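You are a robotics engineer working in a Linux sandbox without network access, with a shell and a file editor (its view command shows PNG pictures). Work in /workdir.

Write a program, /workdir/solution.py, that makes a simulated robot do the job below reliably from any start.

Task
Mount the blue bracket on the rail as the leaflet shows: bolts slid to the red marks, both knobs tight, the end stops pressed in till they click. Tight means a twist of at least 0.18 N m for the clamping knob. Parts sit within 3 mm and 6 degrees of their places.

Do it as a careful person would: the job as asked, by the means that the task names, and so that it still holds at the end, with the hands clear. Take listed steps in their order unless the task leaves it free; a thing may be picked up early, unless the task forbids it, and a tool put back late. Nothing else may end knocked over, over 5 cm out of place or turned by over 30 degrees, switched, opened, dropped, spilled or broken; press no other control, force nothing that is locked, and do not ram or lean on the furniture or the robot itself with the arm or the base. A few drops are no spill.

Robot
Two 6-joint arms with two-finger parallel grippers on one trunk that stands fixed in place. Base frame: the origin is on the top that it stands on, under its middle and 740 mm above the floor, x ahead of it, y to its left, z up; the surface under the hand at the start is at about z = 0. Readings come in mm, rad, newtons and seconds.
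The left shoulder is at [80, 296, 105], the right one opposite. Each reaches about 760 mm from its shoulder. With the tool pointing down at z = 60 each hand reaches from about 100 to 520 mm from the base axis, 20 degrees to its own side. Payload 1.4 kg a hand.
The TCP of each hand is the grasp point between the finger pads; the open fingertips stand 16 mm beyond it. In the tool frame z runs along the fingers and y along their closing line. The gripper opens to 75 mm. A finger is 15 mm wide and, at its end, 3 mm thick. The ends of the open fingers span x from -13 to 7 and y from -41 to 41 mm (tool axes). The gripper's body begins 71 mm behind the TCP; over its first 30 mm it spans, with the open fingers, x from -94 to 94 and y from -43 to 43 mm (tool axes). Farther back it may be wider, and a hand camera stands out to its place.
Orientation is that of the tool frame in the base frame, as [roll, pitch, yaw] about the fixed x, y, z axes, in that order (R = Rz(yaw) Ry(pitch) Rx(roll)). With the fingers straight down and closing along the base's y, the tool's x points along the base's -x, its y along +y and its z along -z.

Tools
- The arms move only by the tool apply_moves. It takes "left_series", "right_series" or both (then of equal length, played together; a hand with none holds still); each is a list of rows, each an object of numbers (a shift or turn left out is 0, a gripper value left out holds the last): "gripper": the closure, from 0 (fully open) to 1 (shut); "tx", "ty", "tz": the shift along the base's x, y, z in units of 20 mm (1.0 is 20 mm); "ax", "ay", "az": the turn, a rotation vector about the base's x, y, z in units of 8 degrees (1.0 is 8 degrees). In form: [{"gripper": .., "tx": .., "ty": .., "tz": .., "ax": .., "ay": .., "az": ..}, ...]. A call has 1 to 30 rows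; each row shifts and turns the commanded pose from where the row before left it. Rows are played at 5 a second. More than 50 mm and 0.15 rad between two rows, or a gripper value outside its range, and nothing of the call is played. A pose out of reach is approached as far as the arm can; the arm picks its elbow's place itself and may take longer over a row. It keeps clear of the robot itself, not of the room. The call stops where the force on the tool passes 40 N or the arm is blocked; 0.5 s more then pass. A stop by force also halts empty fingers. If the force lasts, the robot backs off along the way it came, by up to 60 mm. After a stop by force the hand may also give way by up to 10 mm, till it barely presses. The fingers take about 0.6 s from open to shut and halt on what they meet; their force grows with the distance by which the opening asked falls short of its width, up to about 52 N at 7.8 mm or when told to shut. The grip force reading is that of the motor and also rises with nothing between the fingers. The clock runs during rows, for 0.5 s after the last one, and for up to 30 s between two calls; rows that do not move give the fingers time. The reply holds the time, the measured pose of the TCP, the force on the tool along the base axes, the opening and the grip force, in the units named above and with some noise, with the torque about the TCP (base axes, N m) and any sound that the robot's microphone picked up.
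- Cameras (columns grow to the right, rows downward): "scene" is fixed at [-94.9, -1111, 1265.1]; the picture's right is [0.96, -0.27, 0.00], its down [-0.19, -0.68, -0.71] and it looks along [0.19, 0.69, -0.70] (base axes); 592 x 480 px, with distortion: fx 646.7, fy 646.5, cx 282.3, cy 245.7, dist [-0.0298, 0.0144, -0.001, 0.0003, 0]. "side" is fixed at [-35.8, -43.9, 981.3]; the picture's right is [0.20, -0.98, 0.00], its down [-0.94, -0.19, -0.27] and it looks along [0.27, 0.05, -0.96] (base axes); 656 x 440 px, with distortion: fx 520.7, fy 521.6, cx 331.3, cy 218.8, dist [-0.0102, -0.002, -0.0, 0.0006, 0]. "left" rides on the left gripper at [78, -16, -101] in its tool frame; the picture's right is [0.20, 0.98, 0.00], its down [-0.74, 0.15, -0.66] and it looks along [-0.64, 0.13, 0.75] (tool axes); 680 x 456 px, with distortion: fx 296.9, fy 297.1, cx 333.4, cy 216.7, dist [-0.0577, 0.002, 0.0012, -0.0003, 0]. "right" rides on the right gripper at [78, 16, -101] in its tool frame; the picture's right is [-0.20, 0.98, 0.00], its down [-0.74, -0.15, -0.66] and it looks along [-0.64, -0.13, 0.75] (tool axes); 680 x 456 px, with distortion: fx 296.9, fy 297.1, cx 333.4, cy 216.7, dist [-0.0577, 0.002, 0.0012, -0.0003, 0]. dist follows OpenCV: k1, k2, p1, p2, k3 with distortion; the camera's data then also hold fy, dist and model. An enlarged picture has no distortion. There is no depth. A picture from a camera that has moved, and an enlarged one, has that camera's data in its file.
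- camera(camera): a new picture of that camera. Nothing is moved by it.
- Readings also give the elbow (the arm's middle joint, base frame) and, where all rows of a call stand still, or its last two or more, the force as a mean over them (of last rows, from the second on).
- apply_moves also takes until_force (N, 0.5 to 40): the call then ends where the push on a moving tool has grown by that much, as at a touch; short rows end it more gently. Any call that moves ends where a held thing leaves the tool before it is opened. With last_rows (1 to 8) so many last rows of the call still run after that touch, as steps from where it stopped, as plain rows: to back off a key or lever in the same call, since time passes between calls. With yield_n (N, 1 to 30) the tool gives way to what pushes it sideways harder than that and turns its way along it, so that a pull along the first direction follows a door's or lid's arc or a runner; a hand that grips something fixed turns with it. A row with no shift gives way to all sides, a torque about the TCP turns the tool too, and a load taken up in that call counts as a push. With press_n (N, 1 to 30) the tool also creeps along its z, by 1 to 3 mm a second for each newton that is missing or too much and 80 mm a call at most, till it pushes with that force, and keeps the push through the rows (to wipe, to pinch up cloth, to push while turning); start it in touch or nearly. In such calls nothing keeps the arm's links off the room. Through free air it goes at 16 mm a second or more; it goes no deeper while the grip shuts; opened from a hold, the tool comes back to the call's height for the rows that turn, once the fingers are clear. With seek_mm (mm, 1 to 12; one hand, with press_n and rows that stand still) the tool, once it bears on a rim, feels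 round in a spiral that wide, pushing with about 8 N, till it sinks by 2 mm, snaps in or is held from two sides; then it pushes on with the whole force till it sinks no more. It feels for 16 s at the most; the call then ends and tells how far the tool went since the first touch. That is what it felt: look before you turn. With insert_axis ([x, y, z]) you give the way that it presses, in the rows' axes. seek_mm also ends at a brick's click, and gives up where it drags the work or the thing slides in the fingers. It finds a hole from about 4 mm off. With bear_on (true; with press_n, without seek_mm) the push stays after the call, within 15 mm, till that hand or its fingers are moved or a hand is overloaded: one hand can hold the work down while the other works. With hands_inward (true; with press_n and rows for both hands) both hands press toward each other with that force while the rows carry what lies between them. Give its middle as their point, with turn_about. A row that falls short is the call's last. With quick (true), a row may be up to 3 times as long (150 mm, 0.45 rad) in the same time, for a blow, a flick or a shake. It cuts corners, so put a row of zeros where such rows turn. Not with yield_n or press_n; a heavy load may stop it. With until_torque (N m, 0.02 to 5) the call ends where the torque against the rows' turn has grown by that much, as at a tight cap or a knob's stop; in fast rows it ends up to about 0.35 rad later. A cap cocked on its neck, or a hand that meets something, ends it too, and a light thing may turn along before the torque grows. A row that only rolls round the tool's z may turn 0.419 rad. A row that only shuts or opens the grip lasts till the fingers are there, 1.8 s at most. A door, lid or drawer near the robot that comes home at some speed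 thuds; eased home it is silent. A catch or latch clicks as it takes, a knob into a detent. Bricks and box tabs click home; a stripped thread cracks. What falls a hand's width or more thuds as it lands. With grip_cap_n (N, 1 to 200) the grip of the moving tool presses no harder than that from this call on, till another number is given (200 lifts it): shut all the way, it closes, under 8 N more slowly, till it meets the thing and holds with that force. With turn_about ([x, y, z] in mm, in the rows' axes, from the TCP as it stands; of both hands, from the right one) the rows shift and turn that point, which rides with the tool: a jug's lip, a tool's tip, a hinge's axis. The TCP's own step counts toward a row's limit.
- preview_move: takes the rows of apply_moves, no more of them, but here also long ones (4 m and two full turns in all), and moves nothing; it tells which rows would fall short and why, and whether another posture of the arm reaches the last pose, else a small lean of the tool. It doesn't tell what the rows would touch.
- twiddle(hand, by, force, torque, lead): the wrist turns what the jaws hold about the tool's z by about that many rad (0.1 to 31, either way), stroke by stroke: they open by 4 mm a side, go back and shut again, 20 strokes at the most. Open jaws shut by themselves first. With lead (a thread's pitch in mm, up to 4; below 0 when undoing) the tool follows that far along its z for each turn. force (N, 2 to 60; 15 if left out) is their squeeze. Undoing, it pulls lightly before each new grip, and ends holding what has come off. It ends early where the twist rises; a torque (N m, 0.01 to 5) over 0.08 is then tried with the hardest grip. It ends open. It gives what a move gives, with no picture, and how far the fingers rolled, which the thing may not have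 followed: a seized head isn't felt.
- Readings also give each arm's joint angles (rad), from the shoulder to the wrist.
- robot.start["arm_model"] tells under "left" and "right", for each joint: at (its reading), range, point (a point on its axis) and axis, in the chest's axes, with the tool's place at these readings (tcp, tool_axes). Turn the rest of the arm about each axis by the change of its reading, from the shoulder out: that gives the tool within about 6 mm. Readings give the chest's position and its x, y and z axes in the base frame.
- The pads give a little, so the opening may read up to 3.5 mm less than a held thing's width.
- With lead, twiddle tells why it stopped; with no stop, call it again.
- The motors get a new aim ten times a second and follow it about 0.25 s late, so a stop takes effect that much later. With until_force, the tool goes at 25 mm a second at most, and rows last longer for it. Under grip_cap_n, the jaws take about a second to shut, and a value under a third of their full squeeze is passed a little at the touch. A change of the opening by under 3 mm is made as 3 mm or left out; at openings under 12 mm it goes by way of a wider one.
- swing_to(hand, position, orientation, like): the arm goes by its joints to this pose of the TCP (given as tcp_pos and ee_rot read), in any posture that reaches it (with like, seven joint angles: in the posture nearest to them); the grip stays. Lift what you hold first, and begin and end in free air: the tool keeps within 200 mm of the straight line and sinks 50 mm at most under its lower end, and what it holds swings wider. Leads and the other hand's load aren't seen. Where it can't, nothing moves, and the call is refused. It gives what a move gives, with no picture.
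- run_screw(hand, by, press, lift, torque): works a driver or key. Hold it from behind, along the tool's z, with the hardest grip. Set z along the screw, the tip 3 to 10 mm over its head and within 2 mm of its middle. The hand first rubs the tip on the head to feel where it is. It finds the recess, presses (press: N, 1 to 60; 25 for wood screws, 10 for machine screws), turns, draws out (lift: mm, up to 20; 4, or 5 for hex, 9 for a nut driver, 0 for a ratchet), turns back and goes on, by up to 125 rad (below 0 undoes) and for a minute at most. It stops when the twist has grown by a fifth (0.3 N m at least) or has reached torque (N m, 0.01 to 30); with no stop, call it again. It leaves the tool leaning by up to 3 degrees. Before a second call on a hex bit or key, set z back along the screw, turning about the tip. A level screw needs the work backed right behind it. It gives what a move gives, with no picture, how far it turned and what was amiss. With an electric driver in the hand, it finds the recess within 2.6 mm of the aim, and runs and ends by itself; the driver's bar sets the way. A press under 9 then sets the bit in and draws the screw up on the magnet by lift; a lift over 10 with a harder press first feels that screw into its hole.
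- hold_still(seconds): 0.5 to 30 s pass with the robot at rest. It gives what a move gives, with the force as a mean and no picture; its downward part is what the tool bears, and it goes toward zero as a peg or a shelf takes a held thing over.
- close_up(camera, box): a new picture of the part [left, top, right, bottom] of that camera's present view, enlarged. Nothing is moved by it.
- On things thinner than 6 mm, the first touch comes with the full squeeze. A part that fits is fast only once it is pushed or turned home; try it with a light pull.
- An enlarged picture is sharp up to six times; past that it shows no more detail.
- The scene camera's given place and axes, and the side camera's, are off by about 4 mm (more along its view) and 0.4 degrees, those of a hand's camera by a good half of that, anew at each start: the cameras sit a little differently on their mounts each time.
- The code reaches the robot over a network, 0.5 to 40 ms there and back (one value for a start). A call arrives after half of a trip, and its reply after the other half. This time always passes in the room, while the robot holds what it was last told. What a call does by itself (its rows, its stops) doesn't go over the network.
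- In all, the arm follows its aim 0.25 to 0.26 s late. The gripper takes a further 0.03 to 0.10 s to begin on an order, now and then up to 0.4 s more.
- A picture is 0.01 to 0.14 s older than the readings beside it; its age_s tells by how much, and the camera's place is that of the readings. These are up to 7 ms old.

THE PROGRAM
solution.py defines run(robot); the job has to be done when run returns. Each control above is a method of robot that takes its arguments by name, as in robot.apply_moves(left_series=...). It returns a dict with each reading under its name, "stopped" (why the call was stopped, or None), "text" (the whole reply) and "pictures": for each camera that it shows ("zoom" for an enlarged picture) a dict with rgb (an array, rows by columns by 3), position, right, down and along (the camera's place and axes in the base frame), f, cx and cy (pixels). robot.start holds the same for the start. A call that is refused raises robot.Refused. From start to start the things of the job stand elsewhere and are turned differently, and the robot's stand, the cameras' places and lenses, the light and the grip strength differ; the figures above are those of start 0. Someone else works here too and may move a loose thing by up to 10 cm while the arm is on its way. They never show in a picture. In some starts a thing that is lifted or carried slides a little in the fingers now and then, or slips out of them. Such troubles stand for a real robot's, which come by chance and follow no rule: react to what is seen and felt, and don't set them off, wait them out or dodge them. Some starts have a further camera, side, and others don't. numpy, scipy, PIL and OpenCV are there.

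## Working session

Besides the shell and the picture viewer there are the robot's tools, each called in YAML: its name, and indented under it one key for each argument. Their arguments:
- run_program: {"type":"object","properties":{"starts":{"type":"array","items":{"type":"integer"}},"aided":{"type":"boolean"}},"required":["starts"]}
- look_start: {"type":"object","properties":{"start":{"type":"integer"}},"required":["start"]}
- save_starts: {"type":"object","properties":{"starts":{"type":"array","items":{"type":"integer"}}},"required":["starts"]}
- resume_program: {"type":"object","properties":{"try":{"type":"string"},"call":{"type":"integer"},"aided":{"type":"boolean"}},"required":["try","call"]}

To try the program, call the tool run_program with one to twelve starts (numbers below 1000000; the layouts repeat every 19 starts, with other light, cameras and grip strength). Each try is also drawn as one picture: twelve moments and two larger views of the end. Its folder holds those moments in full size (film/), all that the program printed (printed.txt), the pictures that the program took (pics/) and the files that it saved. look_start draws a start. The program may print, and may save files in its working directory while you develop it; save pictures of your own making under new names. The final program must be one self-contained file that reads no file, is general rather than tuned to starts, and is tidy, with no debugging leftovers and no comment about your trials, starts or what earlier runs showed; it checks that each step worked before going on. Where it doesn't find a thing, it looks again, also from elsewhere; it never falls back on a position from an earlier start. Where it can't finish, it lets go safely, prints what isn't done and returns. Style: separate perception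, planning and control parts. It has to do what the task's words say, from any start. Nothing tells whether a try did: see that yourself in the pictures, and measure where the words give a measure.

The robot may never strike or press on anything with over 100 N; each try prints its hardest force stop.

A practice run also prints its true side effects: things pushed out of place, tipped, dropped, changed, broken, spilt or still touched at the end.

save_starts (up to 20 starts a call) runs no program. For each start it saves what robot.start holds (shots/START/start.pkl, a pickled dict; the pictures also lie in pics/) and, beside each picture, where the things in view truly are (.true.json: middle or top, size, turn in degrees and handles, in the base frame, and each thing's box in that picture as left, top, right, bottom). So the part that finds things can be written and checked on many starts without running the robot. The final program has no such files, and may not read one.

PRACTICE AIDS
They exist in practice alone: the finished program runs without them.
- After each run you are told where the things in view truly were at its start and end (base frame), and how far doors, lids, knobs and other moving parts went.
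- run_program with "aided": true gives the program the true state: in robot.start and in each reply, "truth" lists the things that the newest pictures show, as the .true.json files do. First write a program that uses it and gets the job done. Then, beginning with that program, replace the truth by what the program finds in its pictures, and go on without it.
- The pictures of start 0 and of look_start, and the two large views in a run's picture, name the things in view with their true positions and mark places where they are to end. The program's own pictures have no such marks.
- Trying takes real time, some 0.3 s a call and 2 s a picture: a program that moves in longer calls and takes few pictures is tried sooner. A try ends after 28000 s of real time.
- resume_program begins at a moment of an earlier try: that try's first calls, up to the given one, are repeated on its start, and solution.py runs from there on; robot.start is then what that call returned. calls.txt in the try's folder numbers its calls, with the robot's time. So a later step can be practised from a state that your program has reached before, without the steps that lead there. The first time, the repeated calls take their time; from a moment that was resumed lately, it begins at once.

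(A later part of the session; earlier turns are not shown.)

```bash
cd /workdir && cat src/e_control.py src/f_survey.py
```

```text
# =============================================================================
# CONTROL: moving the soft arms exactly, gripping, and taking pictures
# =============================================================================

ROW_NAMES = ("tx", "ty", "tz", "ax", "ay", "az")
ROW_UNITS = np.repeat([20.0, 8 * DEG], 3)
DITHER = np.array([1, 1, -1, 1, -1, 1])
SHOULDER = np.eye(6)[1]
SAFE_HEIGHT = 150.0
SLACK = np.array([7, 20, 17, 15, 15, 13]) / 1000   # how far arms of this kind typically trail


class Arm(ArmModel):
    """One arm with its gripper and camera.

    Friction lets each joint trail its command by some slack, so moves lead by that slack
    and the command is then taken back to the middle, where the joint stays put.
    """

    def __init__(self, robot, side):
        self.robot, self.side, self.lens = robot, side, robot.start["pictures"][side]
        super().__init__(Chain(robot.start, side), np.eye(4))
        self.note(robot.start)
        self.mount, self.mount_support = inverse(self.tool) @ stated_pose(self.lens), 0.15
        self.wood = wood_chroma(self.lens)
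        self.command, self.slack = self.reading, SLACK
        self.sag = self.empty_sag = np.zeros(6)
        self.held, self.width = None, 0.0   # the part in the fingers, posed in the tool frame, and its width
        self.shut, self.clicks = False, 0

    def note(self, reply):
        R = Rotation.from_euler("xyz", reply[f"{self.side}_ee_rot"]).as_matrix()
        self.reading = self.nominal.inverse(pose(R, reply[f"{self.side}_tcp_pos"]))
        self.opening = float(reply[f"{self.side}_width"])
        self.wrench = np.r_[reply[f"{self.side}_wrist_force"], reply[f"{self.side}_ft_torque"]]

    def load(self):
        """The bodies that the hand holds."""
        return [(self.held.kind.shape, self.tool @ self.held.pose)] if self.held else []

    def grips(self, width):
        return max(width - 4.5, 1.0) < self.opening < width + 2.5

    def ask(self, control, **arguments):
        try:
            return getattr(self.robot, control)(**arguments)
        except self.robot.Refused as refusal:
            self.command = self.reading
            raise Trouble(f"the robot refused {control}: {refusal}") from refusal

    def send(self, rows, **until):
        """Play rows; tells whether the stop that was asked for has ended them."""
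        for first in range(0, len(rows), 30):
            reply = self.ask("apply_moves", **{f"{self.side}_series": rows[first:first + 30]}, **until)
            self.note(reply)
            self.clicks += any(sound in str(reply.get("heard")) for sound in ("snap", "click"))
            if reply["stopped"] or "out of reach" in reply["text"]:
                self.command, self.sag = self.reading, np.zeros(6)
                if until and "asked" in str(reply["stopped"]):
                    return True
                raise Trouble(f"the {self.side} arm stopped: {reply['stopped'] or 'out of reach'}")
        return False

    def play(self, commands, **until):
        """Send these joint commands, one a row; steps too long for a row are split."""
        if not np.isfinite(commands).all():
            raise Trouble(f"the way is out of the {self.side} arm's reach")
        commands = np.clip(commands, *(self.nominal.limits + (0.01, -0.01)).T)
        poses, rows = self.nominal.forward(np.vstack([self.command, commands])), []
        for twist in difference(poses[1:], poses[:-1]):
            parts = int(max(length(twist[:3]) / 48, length(twist[3:]) / 0.145)) + 1
            rows += [dict(zip(ROW_NAMES, map(float, twist / parts / ROW_UNITS)))] * parts
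        self.command = np.array(commands[-1])
        return self.send(rows, **until)

    def resting(self, q):
        """The command under which the joints stay at these true angles without pushing either way."""
        return q - self.offsets - self.sag

    def leading(self, path):
        """Commands that make the joints follow a path of true angles in spite of their friction."""
        link, lead, commands = self.joints, np.zeros(6), []
        for q in path:
            moving = ~(abs(q - link) < 0.001)
            lead = np.where(moving, np.sign(q - link) * self.slack, lead)
            if not commands:
                commands.append(link + lead)
            link = np.where(moving, q, link)
            commands.append(link + lead)
        return list(self.resting(np.array(commands)))

    def follow(self, path):
        commands = self.leading(path)
        self.play(commands + [commands[-1]] * 2 + [self.resting(path[-1])])

    def slide(self, *goals, step=8.0):
        """Move the tool straight from pose to pose, by about `step` mm a row."""
        self.follow(np.vstack([self.line(A, B, step) for A, B in zip((self.tool, *goals), goals)]))

    def sunk(self, q, depth):
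        """The posture with the tool so much lower by a turn of the shoulder alone."""
        rate = (self.chain.forward(q) - self.chain.forward(q + 0.01 * SHOULDER))[2, 3] / 0.01
        return q + np.multiply.outer(depth, SHOULDER) / rate

    def lower(self, depth, step=2.5):
        """Sink by the shoulder alone; friction holds the other joints, so the tool doesn't stray."""
        path = self.sunk(self.joints, np.linspace(0, depth, 2 + int(abs(depth) / step)))
        rest = np.where(SHOULDER, self.resting(path), self.command)
        commands = list(rest + np.sign(depth) * self.slack * SHOULDER)
        self.play(commands + [commands[-1]] * 2 + [rest[-1]])

    def rise(self):
        self.lower(-RAISE, 5)

    def press(self):
        """Push down with the fingertips, ever harder and with a straight wrist, until something clicks."""
        start, clicks, trim = self.joints, self.clicks, np.zeros(6)
        levers = self.levers(start)
        for force in np.linspace(6, HARDEST_PUSH, 9):
            lead = force * levers / STIFFNESS + np.clip(levers / 30, -1, 1) * self.slack
            self.play(np.linspace(self.command, self.resting(start) + lead + trim, 3)[1:])
            trim -= 0.8 * WRIST * (self.joints - start)
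            log("press", force, (self.joints - start) * 1000, trim * 1000, self.wrench[:3])
            if self.clicks > clicks:
                break
        self.play(np.linspace(self.command, self.resting(start), 6)[1:])

    def relax(self):
        """Stop pushing on anything."""
        self.play([self.resting(self.joints)])

    def reach(self, q, tolerance=0.5, tries=6):
        """Go exactly to a posture close by: come to it from one side, again and again, and learn the sag."""
        ramp = [-self.slack - 0.012] * 3 + [self.slack - rest for rest in (0.012, 0.009, 0.006, 0.003, 0, 0, 0)]
        for k in range(tries):
            self.play([*self.resting(q + DITHER * ramp), self.resting(q)])
            off = (self.tool - self.chain.forward(q))[:3, 3]
            gain = np.interp(length(off), (0.5, 2.5), (0.4, 0.9))
            self.sag = np.clip(self.sag + gain * (self.joints - q), -0.07, 0.07)
            log("    reach", np.round(off, 2).tolist(), self.sag * 1000)
            if max(length(off[:2]), abs(off[2]) / 2) < tolerance * (1 + 0.1 * k):
                break

    def line_up(self, tool, height, tolerance):
        """Tell whether lowering the tool by `height` would take it to a pose, and correct the arm if not.

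        Without a height the fingers are already beside the work, so the arm isn't rocked.
        """
        q, point = self.sunk(self.chain.inverse(tool), -height), self.held.pose if self.held else shift(z=FINGERTIP)
        if not np.isfinite(q).all():
            raise Trouble(f"the place is out of the {self.side} arm's reach")
        off = difference(self.chain.forward(q) @ point, self.tool @ point)
        log("aim", off * np.repeat([1, 1000], 3))
        if max(length(off[:2]), abs(off[2]) / 2, 30 * length(off[3:])) < tolerance:
            return True
        if length(off[:3]) > 5 or not height:
            self.slide(self.chain.forward(q))
        if height:
            self.reach(q, 0.7 * tolerance)
        else:
            self.sag = self.sag + 0.6 * (self.joints - q)
        return False

    def swivel(self, place, grasp, start, end):
        """Take the tool, in a grasp, round the z of a place from one angle to another."""
        if abs(end - start) > 0.1:
            self.follow(self.chain.inverse(place @ turn(Z, spaced(start, end, 0.13)) @ grasp))

    def sweep(self, corners):
        """Follow the corners of a way through free air, easing in and out."""
        dense = np.vstack([np.linspace(a, b, 20) for a, b in zip(corners, corners[1:])])
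        tools = self.chain.forward(dense)
        steps = difference(tools[1:], tools[:-1])
        size = np.r_[0, np.cumsum(np.maximum(length(steps[:, :3]) / 36, length(steps[:, 3:]) / 0.125) + 1e-9)]
        rows = np.arange(int(size[-1]) + 3)
        speed = np.minimum(np.minimum(rows, rows[::-1]) * 0.4 + 0.25, 1)
        at = np.cumsum(speed) / speed.sum() * size[-1]
        self.follow(np.column_stack([np.interp(at, size, column) for column in dense.T]))
        if abs(self.joints - corners[-1]).max() > 0.09:
            raise Trouble(f"the {self.side} arm fell short")

    def travel(self, goal, bodies):
        """Go to a posture by a way that keeps the arm and its load clear of the bodies."""
        load = None if self.held is None else transform(self.held.pose, self.held.kind.shape.corners)
        way = self.path(self.joints, goal, self.opening, bodies, load)
        if way is None:
            raise Trouble(f"no clear way for the {self.side} arm")
        self.sweep(way)

    def feel_slack(self):
        """Rock all joints past their friction, in free air, to learn its size and the middle."""
        middle, swings, ends = self.command, np.array([0.045, -0.04, 0.05, -0.05, 0.04, -0.045]), []
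        for swing in swings:
            self.play(np.linspace(self.command, middle + swing * DITHER, 7)[1:])
            ends.append(self.command - self.reading)
        self.slack = (SLACK + np.clip(DITHER * (np.sign(swings) @ ends) / len(swings), 0, 0.06)) / 2
        self.command, self.sag = self.command - np.mean(ends, 0), np.zeros(6)
        self.follow([self.joints])

    def regain(self):
        """After a mishap the command is in doubt: rise into free air and feel for it there."""
        for _ in range(6):
            if self.tool[2, 3] > SAFE_HEIGHT:
                break
            self.command = self.resting(self.joints)
            self.lower(-30, 5)
        self.follow(np.linspace(self.joints, np.clip(self.joints, *(self.nominal.limits + (0.2, -0.2)).T), 4))
        self.feel_slack()

    def grip(self, opening):
        self.shut = opening == 0
        self.send([{"gripper": float(np.clip(1 - opening / FULL_OPENING, 0, 1))}])

    def look(self, points=None):
        """A view from the hand's camera; an enlarged one if points are given that it has to show."""
        camera = self.tool @ self.mount
        if points is None:
            picture = self.ask("camera", camera=self.side)["pictures"][self.side]
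        else:
            picture = self.ask("close_up", camera=self.side, box=self.frame(camera, points))["pictures"]["zoom"]
        hand = [(make_fingers(round(self.opening, 1)), self.tool), (PALM, self.tool)]
        return View(picture, camera, self.wood, hand)

    def frame(self, camera, points):
        """The box of the camera's picture that holds these points."""
        lens = Lens(self.lens, camera)
        slopes = np.clip((lens.project(points) - lens.middle) / lens.focal, -1.3, 1.3)
        bent = 1 + (0 if self.lens.get("dist") is None else self.lens["dist"][0]) * (slopes ** 2).sum(1, keepdims=True)
        pixels = np.clip(slopes * bent * lens.focal + lens.middle, 0, lens.size)
        half = lens.size * np.clip((np.ptp(pixels, axis=0) / lens.size).max(), 1 / 6, 1) / 2
        middle = np.clip((pixels.min(0) + pixels.max(0)) / 2, half, lens.size - half)
        return [int(v) for v in (*(middle - half), *(middle + half))]

    def find_fingers(self):
        """Correct the camera's place on the hand by where it sees the fingers, if it sees them better."""
        fingers = make_fingers(round(self.opening, 1), 0, 4)
        view = self.look(transform(self.tool, np.vstack([fingers.corners, [(0, 0, 30)]])))
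        view.hand = []
        rest = [(make_fingers(round(self.opening, 1), 4), self.tool)]
        found = fit(fingers, self.tool, [view], rest, (2, 2, 3, 0.002, 0.002, 0.002), view.pose, (24, 14, 8, 4, 3))
        if found.support > self.mount_support:
            self.mount, self.mount_support = inverse(found.pose) @ view.pose, found.support


def calibrate(arms, sightings, rail):
    """Fit each arm's joint offsets, stand and flange to sightings of the rail.

    A sighting holds the arm, its joint readings and the rail's pose in the camera's frame.
    Returns the rail's pose and the typical misfit in mm.
    """
    spreads = np.r_[0.015, 0.015, 0.015, 0.05, 0.04, 0.05, [20] * 3, 0.015, 0.015, 0.002, [1.2] * 3, [0.005] * 3]
    top = shift(z=RAIL_TOP)

    def unpack(x):
        tweaks = x[3:].reshape(len(arms), -1) * spreads
        chains = [arm.nominal.corrected(nudged(arm.nominal.home, tweak[6:12]) @ inverse(arm.nominal.home),
                                        nudged(np.eye(4), tweak[12:])) for arm, tweak in zip(arms, tweaks)]
        return shift(*x[:2]) @ turn(Z, x[2]), chains, tweaks[:, :6]

    def misfit(x):
        flat, chains, offsets = unpack(x)
        seen, read = [], []
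        for arm, chain, offset in zip(arms, chains, offsets):
            read.append((chain.forward(chain.at + offset) - arm.nominal.home)[:3, 3] / 2.5)
            own = [(reading, found) for by, reading, found in sightings if by is arm]
            if own:
                readings, found = map(np.array, zip(*own))
                seen.append(difference(chain.forward(readings + offset) @ arm.mount @ found @ top, flat @ top))
        return np.concatenate([(np.vstack(seen) / np.repeat([0.8, 0.005], 3)).ravel(), *read, x[3:]])

    guess = np.r_[rail[:2, 3], heading(rail[:3, 0]), np.zeros(len(arms) * len(spreads))]
    best = least_squares(misfit, guess, loss="soft_l1", f_scale=2.0, x_scale="jac", ftol=1e-4)
    flat, chains, offsets = unpack(best.x)
    for arm, chain, offset in zip(arms, chains, offsets):
        arm.chain, arm.offsets = chain, offset
    return flat, 0.8 * np.percentile(length(best.fun[:6 * len(sightings)].reshape(-1, 6)[:, :3]), 80)


# =============================================================================
# THE JOB
# =============================================================================

GOOD = 0.66          # the score from which a sighting is believed
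FAIR = 0.5           # the same for a thing that is expected where it is seen
LOOSE_SPREAD = (4, 4, 6, 0.08, 0.08, 0.15)
RAIL_SPREAD = (20, 20, 20, 0.1, 0.1, 0.1)
LOOKOUTS = [(x, s * y) for s in (1, -1) for x, y in ((170, 70), (320, 70), (320, 230), (190, 230), (190, 390), (320, 390))]
FAR_LOOKOUTS = [(x, s * y) for s in (1, -1) for x, y in ((90, 130), (250, 0), (410, 150), (420, 330), (280, 520), (120, 520))]


def around(point, radius):
    return np.asarray(point) + radius * np.vstack([np.eye(3), -np.eye(3)])


class Surveyor:
    """Uses the hands' cameras to calibrate the arms and to keep the scene up to date."""

    def __init__(self, robot):
        self.arms = [Arm(robot, side) for side in ("left", "right")]
        self.scene, self.active = Scene(self.arms), None

    def park(self, arm):
        arm.travel(arm.ready(np.sign(arm.base[1]) * 70 * DEG), self.scene.obstacles(arm))

    def use(self, arm):
        """Only one arm is over the table at a time."""
        if self.active not in (None, arm):
            self.park(self.active)
        self.active = arm

    def nearest_arms(self, place):
        """The arms in the order of their fitness to look at a place."""
        return sorted(self.arms, key=lambda arm: length(arm.base[:2] - place[:2]) - 130 * (arm is self.active))

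    def view_from(self, arm, target, distance, least=15.0, rank=0):
        """Bring an arm's camera to see a point; tells whether there was a way."""
        scene = self.scene
        bodies, screens = scene.obstacles(arm), [thing.body for thing in [*scene.fixed, scene.leaflet] if thing]
        postures = list(arm.viewpoints(np.asarray(target, float), distance, arm.opening, bodies, screens, least))
        for q in postures[min(rank, len(postures) // 2):][:3]:
            way = arm.path(arm.joints, q, arm.opening, bodies)
            if way is not None:
                self.use(arm)
                arm.sweep(way)
                return True
        return False

    def wake(self):
        for arm in self.arms:
            arm.find_fingers()
            arm.sweep([arm.joints, arm.ready(heading(arm.tool[:3, 3] - arm.base))])
            arm.feel_slack()
            self.park(arm)

    def search_rail(self, arm):
        """Look for the rail anywhere on the table; returns the view and the rail's pose."""
        first = [] if self.scene.rail is None else [self.scene.rail[:2, 3]]
        for place in first + sorted([(240, 0)] + LOOKOUTS, key=lambda p: length(np.array(p) - (240, 0))):
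            if self.view_from(arm, (*place, 60), 270, least=35):
                view, others = arm.look(), [thing.body for thing in self.scene.fixed]
                found = locate(RAIL, [view], others, np.r_[place, 0], 170, RAIL_SPREAD, 4, 10)
                if found.score > GOOD:
                    return view, found.pose
        raise Trouble("the rail wasn't found")

    def calibrate_arms(self):
        """See the rail from very different postures and fit the arms' errors to that."""
        scene, sightings = self.scene, []
        for arm in self.arms:
            view, seen = self.search_rail(arm)
            scene.rail = flattened(seen) if scene.rail is None else scene.rail
            bodies, target = scene.obstacles(arm), transform(scene.rail, (0, 0, RAIL_TOP + 1))
            postures = [q for distance in (170, 230, 300) for q in
                        arm.viewpoints(target, distance, arm.opening, bodies, scene.standing(), 30)]
            for k, q in enumerate([None] + far_apart(np.array(postures), arm.joints, 8)):
                if q is not None:
                    view, seen = self.rail_from(arm, q)
                if seen is not None:
                    sightings.append((arm, arm.reading, inverse(view.pose) @ seen))
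                    if k < 4:
                        arm.find_fingers()
                    scene.rail, misfit = calibrate(self.arms, sightings, scene.rail)
        log("calibrated", misfit, len(sightings), [arm.offsets * 1000 for arm in self.arms], [arm.slack * 1000 for arm in self.arms])
        if misfit > 3 or any(sum(by is arm for by, _, _ in sightings) < 6 for arm in self.arms):
            raise Trouble("the arms couldn't be calibrated")

    def rail_from(self, arm, posture):
        """A view of the rail from a posture and the rail's pose in it, if it is seen."""
        try:
            arm.travel(posture, self.scene.obstacles(arm))
        except Trouble:
            return None, None
        view, others, rail = arm.look(), [thing.body for thing in self.scene.fixed], self.scene.rail
        found = sight(RAIL, rail, [view], others, (10, 10, 10, 0.04, 0.04, 0.04), reach=12)
        if found.score < 0.8:
            anew = locate(RAIL, [view], others, rail[:3, 3], 60, RAIL_SPREAD, 4, 10)
            found = max(found, anew, key=lambda s: s.score)
        return view, found.pose if found.score > GOOD else None

    def check_rail(self):
        """See that the rail is still where it was, and find it anew if not."""
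        scene, arm = self.scene, self.active
        if self.view_from(arm, transform(scene.rail, (0, 0, RAIL_TOP)), 230):
            found = sight(RAIL, scene.rail, [arm.look()], scene.on_rail(), (6, 6, 3, 0.01, 0.01, 0.04), reach=10)
            seen = flattened(found.pose if found.score > GOOD else self.search_rail(arm)[1])
            if pose_gap(RAIL, seen, scene.rail) > 3:
                scene.rail = seen

    def find_leaflet(self):
        for arm, y in itertools.product(self.nearest_arms(np.zeros(2)), (0, 150, -150)):
            self.use(arm)
            arm.travel(arm.ready(heading(np.array([450, y, 0]) - arm.base)), self.scene.obstacles(arm))
            view, others = arm.look(), self.scene.standing()
            _, T = next(coarse_poses(LEAFLET_FOOT, [view], [view.hidden(others)], np.array([450, y, 0.0]), 250))[0]
            found = sight(LEAFLET, T, [view], others, (15, 15, 2, 0.01, 0.01, 0.05), reach=15)
            if found.support > 0.3:
                self.scene.leaflet = Thing(LEAFLET, found.pose)
                return

    def missing(self, kind):
        held = [arm.held for arm in self.arms if arm.held]
        known = [part.kind for part in self.scene.loose + held] + [k for k, _ in self.scene.mounted]
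        return kind.count - known.count(kind)

    def find_things(self):
        views = [self.scan(place) for place in sorted(LOOKOUTS, key=lambda p: p[1] > 0)]
        self.find_boards([view for view in views if view is not None])
        for _ in range(len(self.scene.loose)):
            self.scene.add(self.scene.loose.pop(0))
        for kind in PARTS:
            if self.missing(kind):
                self.search(kind, self.active.tool[:3, 3])

    def search(self, kind, near):
        """Look for a missing part: where it was last, then all over, then from nearer and from other sides."""
        missing = self.missing(kind)
        places = [*LOOKOUTS, *FAR_LOOKOUTS, self.scene.rail[:2, 3]]
        places = [near[:2]] + sorted(places, key=lambda place: length(place - near[:2]))
        for distance, rank, place in [(290, 0, place) for place in places] + [(210, 12, place) for place in places]:
            self.scan(place, distance, rank, (BOARD_TOP, SLOT_FLOOR, RAIL_TOP + 2))
            if self.missing(kind) < missing:
                return

    def scan(self, place, distance=290, rank=0, levels=(BOARD_TOP,)):
        """Look at a stretch of table for missing parts that lie at about these levels; returns the view."""
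        scene, target = self.scene, np.r_[place, 20.0]
        for arm in self.nearest_arms(target):
            if self.view_from(arm, target, distance, rank=rank):
                view = arm.look()
                bare = np.float32(view.colours[WOOD] > 0.5) * ~view.hidden(scene.standing(scene.boards + scene.loose))
                scene.bare |= (sample(bare, view.project(CELLS), 0) > 0.9) & (length(CELLS - view.eye) < 550)
                for kind, level in itertools.product(PARTS, levels):
                    if self.missing(kind):
                        self.spot(arm, view, kind, level)
                return view
        return None

    def spot(self, arm, view, kind, level):
        """Take a close look at each unexplained patch that might be a missing part of this kind."""
        scene, looked = self.scene, []
        hidden = view.hidden(scene.standing(scene.boards), kind.colour, level + 8, 4)
        for place in patches(kind, view, hidden, level + 8):
            looked += [part.centre for part in scene.loose if part.kind is kind]
            new = all(length((place - other)[:2]) > kind.shape.radius for other in looked)
            likely = abs(max(scene.level(place), BOARD_TOP) - level) < 10 and self.within_reach(place)
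            if self.missing(kind) and new and likely and length(place - view.eye) < 420:
                looked.append(place)
                found = self.inspect(arm, kind, place, level if level > BOARD_TOP else np.mean(kind.heights))
                if found is not None:
                    scene.add(Thing(kind, found))

    def within_reach(self, place):
        return place[0] > 20 and min(length((place - arm.base)[:2]) for arm in self.arms) < 520

    def inspect(self, arm, kind, place, level):
        """The pose of a part near a place, from a close-up; None if there is none to be seen."""
        radius, others = kind.shape.radius, self.scene.standing(self.scene.boards)
        view = arm.look(around(place, 1.3 * radius + 12))
        found = locate(kind, [view], others, np.r_[place[:2], level], 0.7 * radius + 8, LOOSE_SPREAD)
        if found.score < GOOD or not view.shows(transform(found.pose, kind.shape.corners)).all():
            return None
        return settled(kind, found, view, others).pose

    def find_boards(self, views):
        scene = self.scene
        for _ in BOARDS:
            others = scene.standing()
            seeds = [(place, view) for view in views
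                     for place in patches(BOARDS[0], view, view.hidden(others), BOARD_TOP, 0.3)[:1]]
            seeds.sort(key=lambda pair: length(pair[0] - pair[1].eye))
            for place, _ in seeds[:3]:
                close = sorted(views, key=lambda view: angle_between(place - view.eye, view.pose[:3, :3] @ (0, -0.3, 1)))[:4]
                found, kind = max(((locate(kind, close, others, place * (1, 1, 0), 90, (8, 8, 1, 0.005, 0.005, 0.05), 2, 6), kind)
                                   for kind in BOARDS), key=lambda pair: pair[0].score)
                if found.score > 0.35:
                    scene.boards.append(Thing(kind, found.pose))
                    break
```

```bash
cd /workdir && sed -n 1,300p src/g_job.py
```

```text
SEATED_SPREADS = {BOLT: (2, 0.4, 0.2, 0.005, 0.005, 0.05), BRACKET: (2, 1, 0.5, 0.01, 0.01, 0.03),
                  WASHER: (2, 1, 1, 0.02, 0.02, 0.01), KNOB: (2, 0.6, 1, 0.01, 0.01, 0.1),
                  STOP: (2, 0.5, 1, 0.015, 0.015, 0.04)}


class Handler(Surveyor):
    """Takes parts, keeps track of them in the fingers and brings them to poses on the rail."""

    def __init__(self, robot):
        super().__init__(robot)
        self.lost = []     # parts that are no longer where they were
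        self.failed = []   # transfers that were begun and not finished

    def fetch(self, part, ends):
        """Take a part in the way that suits its next move and return that plan, unless it needs no move."""
        scene, liked = self.scene, []
        try:
            for _ in range(6):
                transfer = plan_transfer(scene, self.arms, part, ends, [(old, 3) for old in self.failed] + liked)
                arm, hover = transfer.arm, moved(part.pose @ transfer.grasp, RAISE * Z)
                off = difference(hover, arm.tool)
                log("plan", part.kind.name, arm.side, "%.1f" % transfer.cost, "end", transfer.end, "lean %.0f" % (angle_between(hover[:3, 2], -Z) / DEG), hover[:3, 3], None if transfer.relay is None else transfer.relay[:3, 3])
                if liked and arm is self.active and length(off[:3]) < 10 and length(off[3:]) < 0.25:
                    self.failed.append(transfer)
                    self.take(transfer, part)
                    return transfer
                self.hover(arm, hover, transfer.width + SPARE_OPENING)
                self.refresh(arm, part)
                if scene.adopt(part):
                    return None
                liked = [(transfer, -1.5)]
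            raise Trouble(f"the {part.kind.name} isn't seen clearly")
        except Trouble:
            if part in scene.loose:
                scene.loose.remove(part)
                self.lost.append(part)
            raise

    def hover(self, arm, tool, opening):
        self.use(arm)
        arm.grip(opening)
        arm.travel(arm.chain.inverse(tool), self.scene.obstacles(arm))

    def refresh(self, arm, part):
        """Renew a loose part's pose from a close look."""
        kind, others = part.kind, self.scene.standing([part, *self.scene.boards])
        view = arm.look(around(part.centre, 1.2 * kind.shape.radius + 6))
        found = max(sight(kind, part.pose, [view], others, LOOSE_SPREAD, reach=4),
                    locate(kind, [view], others, np.r_[part.centre[:2], part.bottom], 20, LOOSE_SPREAD),
                    key=lambda s: s.score)
        if found.score < FAIR:
            raise Trouble(f"the {kind.name} isn't where it was")
        part.pose = nearest_alike(kind, settled(kind, found, view, others).pose, part.pose)

    def take(self, transfer, part):
        arm, grasp = transfer.arm, part.pose @ transfer.grasp
        arm.grip(transfer.width + SPARE_OPENING)
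        arm.slide(moved(grasp, 25 * Z), grasp)
        arm.reach(arm.chain.inverse(grasp), 0.9, 4)
        log("at grasp", difference(arm.tool, grasp) * np.repeat([1, 1000], 3))
        self.grasp(arm, part.kind, inverse(transfer.grasp), transfer.width)
        self.scene.loose.remove(part)
        lifted = moved(arm.tool, RAISE * Z)
        arm.slide(lifted, step=5)
        arm.reach(arm.chain.inverse(lifted), 2, 2)
        self.see_held(arm)

    def grasp(self, arm, kind, in_hand, width):
        arm.grip(0)
        log("width", arm.opening, width)
        if not arm.grips(width):
            raise Trouble(f"the fingers missed the {kind.name}")
        arm.held, arm.width, arm.empty_sag = Thing(kind, in_hand), width, arm.sag

    def see_held(self, arm, others=()):
        """Renew the held part's pose in the fingers, where it may have slid."""
        kind, T, pads = arm.held.kind, arm.tool @ arm.held.pose, arm.tool @ shift(z=10)
        if not arm.grips(arm.width):
            raise Trouble(f"the {kind.name} has slipped")
        view = arm.look(around(transform(T, kind.shape.centre), kind.shape.radius + 8))
        found = in_fingers(kind, T, view, others, pads)
        log("held", "%.2f" % found.score, difference(inverse(arm.tool) @ found.pose, arm.held.pose) * np.repeat([1, 1000], 3))
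        if max(found.score, found.support) < 0.28:
            raise Trouble(f"the {kind.name} isn't seen in the fingers")
        arm.held.pose = inverse(arm.tool) @ found.pose

    def release(self, arm):
        arm.sag = arm.empty_sag
        arm.relax()
        arm.grip(arm.opening + 8)
        arm.held = None

    def set_down(self, arm, tool):
        """Leave the held part on the table, with the tool at about this pose."""
        held, tips = arm.held, transform(tool, both_fingers(arm.opening + 8))
        tool = moved(tool, -min(Thing(held.kind, tool @ held.pose).bottom, tips[:, 2].min()) * Z)
        above = arm.chain.inverse(moved(tool, RAISE * Z))
        arm.travel(above, self.scene.obstacles(arm))
        arm.reach(above, 2, 2)
        arm.slide(arm.chain.forward(arm.sunk(arm.chain.inverse(tool), -6)), step=5)
        arm.lower(9)
        part = Thing(held.kind, arm.tool @ held.pose)
        self.release(arm)
        self.lost.append(part)
        arm.rise()
        self.refresh(arm, part)
        self.scene.loose.append(self.lost.pop())

    def see_rail(self, arm):
        """The rail's pose as this arm sees it now."""
        scene = self.scene
        found = sight(RAIL, scene.rail, [arm.look()], scene.on_rail() + arm.load(), (2, 2, 2, 0.008, 0.008, 0.01), reach=4)
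        if found.support < 0.3:
            raise Trouble("the rail isn't where it was")
        return found.pose

    def see_mounted(self, arm, kind, end):
        """Renew the pose of a part on the rail; returns the rail's pose."""
        scene, rail = self.scene, self.see_rail(arm)
        T = rail @ scene.mounted[kind, end]
        view = arm.look(around(transform(T, kind.shape.centre), kind.shape.radius + 8))
        others = [(RAIL.shape, rail)] + scene.on_rail(rail, [(kind, end)]) + arm.load()
        found = sight(kind, T, [view], others, SEATED_SPREADS[kind], pose(rail[:3, :3], T[:3, 3]), 3)
        if found.score < GOOD or found.support < 0.3:
            turns = (-10, 0, 10) if kind is KNOB else (0,)
            starts = [moved(T, x * rail[:3, 0]) @ turn(Z, a * DEG) for x, a in grid((-5, -2.5, 0, 2.5, 5), turns)]
            slid = max((sight(kind, start, [view], others, SEATED_SPREADS[kind], pose(rail[:3, :3], start[:3, 3]), 2)
                        for start in starts), key=lambda s: s.score)
            found = slid if slid.score > found.score + 0.05 else found
        log("mounted", kind.name, end, "%.2f" % found.score, difference(inverse(rail) @ found.pose, place_of(kind, end)) * np.repeat([1, 1000], 3))
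        if found.score < (0.28 if kind is BOLT else FAIR) or found.strain > 30:
            raise Trouble(f"the {kind.name} isn't seen on the rail")
        scene.mounted[kind, end] = inverse(rail) @ found.pose
        return rail

    def confirm(self, kind, end):
        """See that a part sits on the rail, if need be from other sides; else it counts as lost."""
        scene, arm = self.scene, self.active
        part = Thing(kind, scene.rail @ scene.mounted[kind, end])
        for rank in (None, 0, 15, 30):
            if length(arm.tool[:3, 3] - part.centre) < 80 if rank is None else self.view_from(arm, part.centre, 170, rank=rank):
                with suppress(Trouble):
                    self.see_mounted(arm, kind, end)
                    return
        del scene.mounted[kind, end]
        self.lost.append(part)
        raise Trouble(f"the {kind.name} doesn't sit on the rail")

    def carry(self, arm, end):
        """Bring the held part over the start of its route, turned in the handiest of its alike ways."""
        held, bodies = arm.held, self.scene.obstacles(arm)
        route = self.scene.rail @ route_of(held.kind, end)
        costs = route_costs(arm, held.kind, route, inverse(held.pose)[None], arm.width, bodies)[:, 0]
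        if not np.isfinite(costs.min()):
            raise Trouble(f"the {held.kind.name} can't be brought to its place in this grasp")
        held.pose = held.pose @ inverse(held.kind.alike()[costs.argmin()])
        q = arm.chain.inverse(route[0] @ inverse(held.pose))
        arm.travel(q, bodies)
        arm.reach(q, 2, 2)

    def aim(self, arm, goal, height, tolerance):
        """Hold the part so that lowering it by `height` takes it to a goal in the rail's frame."""
        for k in range(8):
            self.see_held(arm)
            rail = self.see_rail(arm)
            if arm.line_up(rail @ goal @ inverse(arm.held.pose), height, tolerance * (1 + 0.15 * k)):
                return rail
        raise Trouble(f"the {arm.held.kind.name} can't be held steady over its place")

    def meet(self, arm, kind, end, grasp, height, tolerance):
        """Hold the empty hand so that lowering it by `height` takes it to a grasp of a part on the rail."""
        for k in range(8):
            rail = self.see_mounted(arm, kind, end)
            place = pose(p=self.scene.mounted[kind, end][:3, 3])
            if arm.line_up(rail @ place @ grasp, height, tolerance * (1 + 0.15 * k)):
                return rail
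        raise Trouble(f"the hand can't be held steady over the {kind.name}")

    def held_on(self, arm, rail):
        """The held part's pose in the rail's frame."""
        return inverse(rail) @ arm.tool @ arm.held.pose

    def slide_held(self, arm, rail, *goals):
        arm.slide(*[rail @ goal @ inverse(arm.held.pose) for goal in goals], step=3)
        log("slid", difference(self.held_on(arm, rail), goals[-1]) * np.repeat([1, 1000], 3), arm.wrench[:3])

    def leave(self, arm, end, rail, height=None):
        """Let go of the held part on the rail."""
        kind, held = arm.held.kind, flattened(self.held_on(arm, rail))
        height = place_of(kind, end)[2, 3] if height is None else height
        self.scene.mounted[kind, end] = moved(held, (0, -held[1, 3], height))
        self.release(arm)
        arm.rise()


TIGHT = 0.32          # N m, well over what is asked for, as the twist is only reckoned
FIRST_TURN = 18 * DEG
MOST_STROKES = 80


class Fitter(Handler):
    """Mounts the parts and makes them fast."""

    def __init__(self, robot):
        super().__init__(robot)
        self.clicked = set()   # the ends whose stops have clicked

    def mount_bolt(self, arm, end):
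        """Set the bolt on the end block, head across the rail, and slide it along the slot."""
        landing = shift(end * LANDING, 0, SLOT_FLOOR)
        for _ in range(3):
            rail = self.aim(arm, landing, 5, 1.0)
            arm.lower(6)
            self.slide_held(arm, rail, *[shift(end * x, 0, SLOT_FLOOR - 0.7) for x in (SLOT_END + 8, SLOT_END - 12)])
            if end * self.held_on(arm, rail)[0, 3] < SLOT_END - 6:
                self.slide_home(arm, end, rail)
                return
            self.slide_held(arm, rail, landing, moved(landing, 6 * Z))
        raise Trouble("the bolt doesn't enter the slot")

    def slide_home(self, arm, end, rail):
        """Slide the held part along the rail to its place and leave it there."""
        goal = moved(place_of(arm.held.kind, end), -0.7 * Z)
        try:
            self.slide_held(arm, rail, goal)
            beyond = 0.0
            for _ in range(5):
                rail = self.see_rail(arm)
                self.see_held(arm, [(RAIL.shape, rail)] + self.scene.on_rail(rail))
                short = (goal - self.held_on(arm, rail))[0, 3]
                log("short", short)
                if abs(short) < 0.7:
                    break
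                beyond = (beyond if beyond * short > 0 else 0) + 0.5 * short
                self.slide_held(arm, rail, moved(goal, beyond * X))
        finally:
            self.leave(arm, end, rail)

    def adjust(self, kind, end):
        """Take hold of a part that is a little off its place and slide it there."""
        scene = self.scene
        arm, grasp, width = plan_slide(scene, self.arms, kind, end)
        self.hover(arm, moved(scene.rail @ scene.mounted[kind, end] @ grasp, RAISE * Z), width + SPARE_OPENING)
        rail = self.meet(arm, kind, end, grasp, 16, 1.2)
        arm.lower(16)
        self.grasp(arm, kind, inverse(grasp), width)
        del scene.mounted[kind, end]
        self.slide_home(arm, end, rail)

    def enter(self, arm, mouth, tolerance, depth=4.0):
        """Lower the held part by a depth past the pose where it meets what it fits on; returns the rail's pose."""
        for k in range(7):
            aside = (k > 1) * 1.2 * np.array([np.cos(2.5 * k), np.sin(2.5 * k), 0])
            rail = self.aim(arm, moved(mouth, aside - 2 * Z), 6, tolerance)
            arm.lower(12)
            log("entered", self.held_on(arm, rail)[:3, 3] - mouth[:3, 3])
            if self.held_on(arm, rail)[2, 3] < mouth[2, 3] - depth:
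                return rail
            arm.lower(-8)
        raise Trouble(f"the {arm.held.kind.name} doesn't go on")

    def bolt_tip(self, arm, end):
        with suppress(Trouble):
            self.see_mounted(arm, BOLT, end)
        return transform(self.scene.mounted[BOLT, end], BOLT_LENGTH * Z) * (1, 0.5, 1)

    def mount_bracket(self, arm, end):
        place = place_of(BRACKET, end)
        rail = self.enter(arm, shift(z=SLOT_FLOOR + BOLT_LENGTH), 0.8)
        self.slide_held(arm, rail, moved(place, 3 * Z))
        rail = self.aim(arm, place, 3, 0.8)
        arm.lower(9)
        log("lowered", self.held_on(arm, rail)[:3, 3])
        self.leave(arm, end, rail)

    def mount_washer(self, arm, end):
        rail = self.enter(arm, pose(p=self.bolt_tip(arm, end)), 0.5)
        self.leave(arm, end, rail)

    def mount_stop(self, arm, end):
        place = place_of(STOP, end)
        for _ in range(4):
            rail, clicks = self.aim(arm, moved(place, (TAB - 2) * Z), 6, 0.6), arm.clicks
            arm.lower(13)
            log("lowered", self.held_on(arm, rail)[:3, 3])
            if arm.clicks > clicks or self.held_on(arm, rail)[2, 3] < RAIL_TOP + 2.5:
                self.leave(arm, end, rail)
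                if arm.clicks > clicks:
                    self.clicked.add(end)
                return
            arm.lower(-10)
        raise Trouble("the end stop doesn't enter the slot")

    def mount_knob(self, arm, end):
        """Set the knob on its bolt and turn it until a light pull shows that the thread has taken."""
        scene, grasp = self.scene, inverse(arm.held.pose)
        tip, bodies = self.bolt_tip(arm, end), scene.obstacles(arm)
        _, (first, last) = plan_stroke(arm, scene.rail @ pose(p=tip - 4 * Z), grasp, bodies)
```

```bash
cd /workdir && sed -n 300,560p src/g_job.py; cat dev/harness.py dev/ed.py tools/build.py
```

```text
        _, (first, last) = plan_stroke(arm, scene.rail @ pose(p=tip - 4 * Z), grasp, bodies)
        for k in range(6):
            arm.travel(arm.chain.inverse(scene.rail @ pose(p=tip + 20 * Z) @ turn(Z, first) @ grasp), bodies)
            rail, taken = self.enter(arm, pose(p=tip) @ turn(Z, first), 0.6, 1.3), True
            try:
                self.start_thread(arm, rail, first, max(last, first - FIRST_TURN * (1 + k)))
                arm.lower(-13)
                log("pulled", self.held_on(arm, rail)[:3, 3])
                taken = self.held_on(arm, rail)[2, 3] < tip[2] + 2
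            finally:
                if taken:
                    self.leave(arm, end, rail, tip[2] - 2.5)
            if taken:
                return
            arm.rise()
            tip = self.bolt_tip(arm, end)
        raise Trouble("the knob doesn't take on its bolt")

    def start_thread(self, arm, rail, first, last):
        """Turn the held knob with a light push, bit by bit, so that it doesn't stray off the bolt's tip."""
        seat, trim, angles = self.held_on(arm, rail)[:3, 3], -4 * Z, np.r_[first, spaced(first, last, 0.2)]
        for start, angle in zip(angles, angles[1:]):
            path = rail @ pose(p=seat + trim) @ turn(Z, spaced(start, angle, 0.07)) @ inverse(arm.held.pose)
            arm.play(arm.leading(arm.chain.inverse(path)))
            trim = trim - 0.5 * (self.held_on(arm, rail)[:3, 3] - seat) * (1, 1, 0)
            log("  start", "%.0f" % ((angle - first) / DEG), self.held_on(arm, rail)[:3, 3] - seat, trim)
        arm.relax()

    def tighten(self, end):
        """Run a knob down stroke by stroke; where it gets tight off its mark, ease it and bring it there."""
        scene, mark = self.scene, end * MARK
        arm, (first, last) = plan_turning(scene, self.arms, end)
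        log("turning", arm.side, first / DEG, last / DEG)
        grasp = turn(Z, first) @ TURNING_GRASP
        self.hover(arm, moved(scene.rail @ pose(p=scene.mounted[KNOB, end][:3, 3]) @ grasp, RAISE * Z), TURNING_OPENING)
        self.meet(arm, KNOB, end, grasp, 15, 1.0)
        arm.lower(15)
        screw, allowed = Screwing(angle=first), 1.5
        for _ in range(MOST_STROKES):
            self.stroke(arm, end, screw, *((last, first) if screw.tight else (first, last)))
            if screw.tight:
                self.see_mounted(arm, KNOB, end)
                if abs(scene.mounted[KNOB, end][0, 3] - mark) < allowed:
                    arm.rise()
                    return
                allowed += 0.25
        raise Trouble("the knob doesn't get tight")

    def stroke(self, arm, end, screw, start, finish):
        """Take the knob at one angle and turn it towards another, keeping it at its mark."""
        scene = self.scene
        arm.swivel(scene.rail @ pose(p=scene.mounted[KNOB, end][:3, 3]), TURNING_GRASP, screw.angle, start)
        rail = self.meet(arm, KNOB, end, turn(Z, start) @ TURNING_GRASP, 0, 1.8)
        knob, in_hand = scene.mounted[KNOB, end], inverse(TURNING_GRASP)
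        screw.learn(knob[0, 3])
        in_hand[0, 3] = (inverse(arm.tool) @ rail @ knob)[0, 3]
        self.grasp(arm, KNOB, in_hand, 31)
        seat, trim = place_of(KNOB, end)[2, 3], 0.0
        screw.gentle |= knob[2, 3] < seat + 1
        angle, screw.angle, screw.tight = start, start, False
        try:
            while abs(finish - angle) > 0.02:
                angle += np.clip(finish - angle, -screw.step, screw.step)
                turns = spaced(screw.angle, angle, 0.11)
                aims = end * MARK + screw.bias * (turns - start)
                path = rail @ pose(p=np.outer(aims + trim, X) + knob[2, 3] * Z) @ turn(Z, turns) @ inverse(in_hand)
                limit = {} if screw.gentle else {"until_torque": 0.25}
                stopped = arm.play(arm.leading(arm.chain.inverse(path)), **limit)
                now = self.held_on(arm, rail)
                screw.angle = angle + wrapped(heading(now[:3, 0]) - angle)
                trim = np.clip(trim - 0.5 * (now[0, 3] - aims[-1]), -2.5, 2.5)
                screw.feel(arm.wrench[5], finish < start, stopped)
                log("  turn", "%.0f" % ((screw.angle - start) / DEG), np.round(now[:3, 3] - (end * MARK, 0, 0), 1).tolist(), "aim %.1f trim %.1f twist %.2f" % (aims[-1] - end * MARK, trim, arm.wrench[5]), arm.opening)
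                if stopped or screw.tight:
                    break
        finally:
            turned, felt = screw.angle - start, self.held_on(arm, rail)[0, 3]
            screw.last = turned, felt
            height = max(knob[2, 3] + PITCH * turned / (2 * np.pi), seat)
            scene.mounted[KNOB, end] = shift(felt - screw.bias * turned, 0, height) @ flattened(pose(knob[:3, :3])) @ turn(Z, turned)
            arm.relax()
            arm.grip(TURNING_OPENING)
            arm.held = None

    def press_in(self, end, attempt):
        """Press an end stop down with the shut fingertips until it clicks."""
        scene = self.scene
        plans = plan_presses(scene, self.arms, end)
        if not plans:
            raise Trouble("no way to press the end stop")
        arm, tool = plans[7 * attempt % len(plans)]
        self.hover(arm, moved(scene.rail @ place_of(STOP, end) @ tool, RAISE * Z), 0)
        self.meet(arm, STOP, end, tool, 6, 1.0)
        clicks = arm.clicks
        try:
            arm.lower(7)
            arm.press()
        finally:
            if arm.clicks > clicks:
                self.clicked.add(end)
        arm.rise()
        if end not in self.clicked:
            raise Trouble("the end stop didn't click")


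@dataclass
class Screwing:
    """What is learnt in the strokes that run a knob down."""
    angle: float                # where the hand stands
    bias: float = 0.0           # how far the readings stray along the rail, per rad of a stroke
    last: tuple = (0.0, 0.0)    # the last stroke's turn, and where it left the knob by the readings
    gentle: bool = False
    tight: bool = False
    idle: tuple = (0.1,)        # the twists that were felt while the knob ran freely
    twist: float = 0.0

    @property
    def step(self):
        """How far to turn before the twist is felt again."""
        return 0.6 if not self.gentle else 0.2 if abs(self.twist) < 0.08 else 0.1

    def learn(self, seen):
        turned, felt = self.last
        if abs(turned) > 0.7:
            self.bias = np.clip(self.bias + 0.4 * ((felt - seen) / turned - self.bias), -2.5, 2.5)

    def feel(self, twist, forward, stopped):
        if not self.gentle and not stopped:
            self.idle += (twist,)
        before, self.twist = self.twist, twist - np.median(self.idle)
        self.tight = forward and self.gentle and self.twist > TIGHT and before > TIGHT / 2
        self.gentle |= stopped


STEPS = ((BOLT, SIDES), (BRACKET, (0,)), (WASHER, SIDES), (KNOB, SIDES), (STOP, SIDES))
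MOST_STEPS, MOST_TROUBLES = 120, 25


class Job(Fitter):
    """Goes through the leaflet's steps in their order, and gets over mishaps."""

    def __init__(self, robot):
        super().__init__(robot)
        self.preparations = [self.wake, self.calibrate_arms, self.find_leaflet, self.find_things]
        self.done, self.attempts, self.troubled = set(), Counter(), False

    def undone(self):
        return [(kind, end) for kind, ends in STEPS for end in ends if (kind, end) not in self.done]

    def work(self):
        troubles = 0
        for _ in range(MOST_STEPS):
            if not self.undone() or troubles > MOST_TROUBLES:
                return
            try:
                self.step()
            except Trouble as trouble:
                print("Trouble:", trouble)
                log("TROUBLE", trouble)
                troubles, self.troubled = troubles + 1, True

    def step(self):
        mark(self)
        if self.troubled:
            self.recover()
        elif self.preparations:
            self.preparations[0]()
            del self.preparations[0]
        else:
            kind = self.undone()[0][0]
            ends = [end for other, end in self.undone() if other is kind]
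            begun = [end for end in ends if (kind, end) in self.scene.mounted]
            if begun:
                self.finish(kind, begun[0])
            else:
                self.bring(kind, ends)

    def bring(self, kind, ends):
        """Move a loose part to the rail, or first to where it can be taken better."""
        hand = self.active.tool[:3, 3]
        parts = [part for part in self.scene.loose if part.kind is kind]
        if not parts:
            self.lost.append(Thing(kind, pose(p=hand)))
            raise Trouble(f"no {kind.name} was found")
        transfer = self.fetch(min(parts, key=lambda part: length(part.centre - hand)), ends)
        if transfer is None:
            return
        if transfer.relay is not None:
            self.set_down(transfer.arm, transfer.relay)
        else:
            mount = {BOLT: self.mount_bolt, BRACKET: self.mount_bracket, WASHER: self.mount_washer,
                     KNOB: self.mount_knob, STOP: self.mount_stop}[kind]
            self.carry(transfer.arm, transfer.end)
            mount(transfer.arm, transfer.end)
        self.failed.clear()

    def finish(self, kind, end):
        """Check a part that has been put on the rail, and move it to its place or make it fast."""
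        self.confirm(kind, end)
        attempt = self.attempts[kind, end]
        self.attempts[kind, end] += 1
        off = abs((self.scene.mounted[kind, end] - place_of(kind, end))[0, 3])
        loose_stop = kind is STOP and end not in self.clicked
        if (kind in (BOLT, BRACKET) or loose_stop) and off > min(1.4 + 0.4 * attempt, 2.6):
            self.adjust(kind, end)
        elif loose_stop:
            self.press_in(end, attempt)
        else:
            if kind is KNOB:
                self.tighten(end)
            self.done.add((kind, end))
            log("DONE", kind.name, end)

    def recover(self):
        """Get the hand clear and empty, then look for what may have moved."""
        scene, arm = self.scene, self.active or self.arms[0]
        if arm.held and arm.opening < 1:
            self.lost.append(Thing(arm.held.kind, arm.tool @ arm.held.pose))
            arm.held = None
        if arm.shut and not arm.held:
            arm.grip(arm.opening + 8)
        arm.regain()
        if arm.held:
            self.set_down(arm, plan_set_down(scene, self.arms, arm))
            arm.regain()
        if not self.preparations:
            self.check_rail()
        while self.lost:
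            if self.missing(self.lost[-1].kind):
                self.search(self.lost[-1].kind, self.lost[-1].centre)
            self.lost.pop()
        self.troubled = False

    def stand_clear(self):
        """Set down what is still held and take the hands away from the work."""
        self.lost.clear()
        if self.troubled:
            with suppress(Trouble):
                self.recover()
        for arm in self.arms:
            with suppress(Trouble):
                if arm.held:
                    below = Thing(arm.held.kind, arm.tool @ arm.held.pose)
                    arm.slide(moved(arm.tool, (self.scene.level(below.centre) - below.bottom) * Z))
                    self.release(arm)
                    arm.rise()
            with suppress(Trouble):
                self.park(arm)


def run(robot):
    job = Job(robot)
    job.work()
    job.stand_clear()
    for kind, end in job.undone():
        print("Not done:", kind.name, {-1: "at the rail's first end", 0: "", 1: "at the rail's second end"}[end])
    if not job.undone():
        print("The bracket is mounted: both knobs are tight and both end stops have clicked.")
"""dev only: logs calls, fits and state"""
import os; os.environ['OMP_NUM_THREADS']=os.environ['OPENBLAS_NUM_THREADS']='1'
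import glob,sys,pickle,time,traceback,shutil; sys.path[:0]=['/workdir/build']
import core
from core import np,cv2
cv2.setNumThreads(1); np.set_printoptions(precision=1,suppress=True,linewidth=200)
class Spy:
    def __init__(s,robot,n0=0):
        s.r=robot; s.start=robot.start; s.Refused=robot.Refused; s.n=n0; s.clock=0; s.calls=[]; s.f=open('dev.log','w',buffering=1); s.t0=time.time(); s.fits=[]; s.truth=robot.start.get('truth')
    def log(s,*a): print('[%d %.0fs/%.0f]'%(s.n,s.clock,time.time()-s.t0),*a,file=s.f)
    def __getattr__(s,name):
        fn=getattr(s.r,name)
        def call(**k):
            r=fn(**k); s.n+=1; s.clock=r.get('clock',s.clock); s.truth=r.get('truth',s.truth)
            s.calls.append((s.n,name,k,{a:b for a,b in r.items() if a not in('pictures','truth')}))
            extra=[l for l in r['text'].split('\n') if not l.startswith(('left_','right_','clock','chest','left joints','right joints','left mean','right mean')) and 'times; it has' not in l and l.strip()]
            if name not in('camera','close_up') and(r['stopped'] or extra): s.log('  !',name,r['stopped'],' | '.join(extra)[:400])
            return r
        return call
    def __getstate__(s): return {}
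    def __setstate__(s,d): pass
NAMES={id(v.shape):k for k,v in vars(core).items() if isinstance(v,core.Kind)}
NAMES.update({id(b.shape):'BOARD%d'%i for i,b in enumerate(core.BOARDS)})
def install(spy):
    core.log=spy.log
    look=core.Arm.look
    def look2(self,*a,**k):
        v=look(self,*a,**k); v.n=spy.n; spy.fits.append(('view',spy.n,self.side,v.pose,self.wood,self.opening,self.tool,self.reading)); return v
    core.Arm.look=look2
    depth=[0]
    def wrap(name):
        fn=getattr(core,name)
        def w(*a,**k):
            depth[0]+=1; t=time.process_time()
            try: r=fn(*a,**k)
            finally: depth[0]-=1
            if depth[0]==0:
                shape=a[0] if name=='fit' else a[0].shape; views=a[1] if name=='locate' else [a[2]] if name=='settled' else a[2]; others=a[2] if name=='locate' else a[3]
                nm=NAMES.get(id(shape),'FINGERS')
                spy.fits.append(('fit',[v.n for v in views],name,nm,r.pose,r.support,r.colouring,r.strain,[(NAMES.get(id(s)),T) for s,T in others]))
                spy.log('   ',name,nm,'pic',views[0].n,'sup %.2f col %.2f strain %.1f score %.2f'%(r.support,r.colouring,r.strain,r.score),core.transform(r.pose,shape.centre),'tilt %.1f'%(core.angle_between(r.pose[:3,2],core.Z)/core.DEG),'%.1fs'%(time.process_time()-t))
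            return r
        setattr(core,name,w)
    for n in('fit','sight','locate','settled'): wrap(n)
class P(pickle.Pickler):
    def persistent_id(s,o):
        if isinstance(o,Spy): return 'robot'
        for k,v in vars(core).items():
            if v is o and isinstance(o,core.Kind): return k
        for i,b in enumerate(core.BOARDS):
            if b is o: return 'BOARDS[%d]'%i
def save(obj,f): P(open(f,'wb')).dump(obj)
def restore(f,robot=None):
    class U(pickle.Unpickler):
        def persistent_load(s,k): return robot if k=='robot' else eval(k,vars(core))
    return U(open(f,'rb')).load()
def finish(spy): pickle.dump((spy.calls,spy.fits),open('spy.pkl','wb'))
def drive(robot,resume=None,body=None):
    """resume=(run dir name, call)"""
    spy=Spy(robot,resume[1] if resume else 0); install(spy)
    def mark(job): save(job,'step%d.pkl'%spy.n); spy.log('STEP',[(k.name,e) for k,e in job.undone()][:1],'troubled' if job.troubled else '')
    core.mark=mark
    try:
        job=restore(glob.glob('/workdir/runs/%s*/step%d.pkl'%resume)[0],spy) if resume else core.Job(spy)
        if body: body(job,spy)
        else:
            job.work(); job.stand_clear(); save(job,'end.pkl'); spy.log('END undone',[(k.name,e) for k,e in job.undone()]); print('undone',[(k.name,e) for k,e in job.undone()])
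    except Exception: spy.log(traceback.format_exc()); print('CRASH')
    finally: finish(spy)
def sub(f,a,b,n=1):
    s=open(f).read(); assert s.count(a)>=1,(f,a); open(f,'w').write(s.replace(a,b) if n==0 else s.replace(a,b,n))
def cut(f,a,b,new):
    "replace from marker a up to marker b (None: the end)"
    s=open(f).read(); i=s.index(a); j=len(s) if b is None else s.index(b,i+1); open(f,'w').write(s[:i]+new+s[j:])
A,B,C,D,Ec,F,G=['/workdir/src/'+x for x in('a_geometry.py','b_shapes.py','c_perception.py','d_planning.py','e_control.py','f_survey.py','g_job.py')]
import glob,os,sys,re
os.makedirs('/workdir/build',exist_ok=True)
s=''.join(open(f).read() for f in sorted(glob.glob('/workdir/src/*.py')))
open('/workdir/build/core.py','w').write(s)
f=''.join(l for l in s.splitlines(True) if not re.match(r'\s*(log|mark)\(',l))
open('/workdir/build/final.py','w').write(f)
if 'final' in sys.argv: open('/workdir/solution.py','w').write(f)
print(s.count('\n'),'lines')
```

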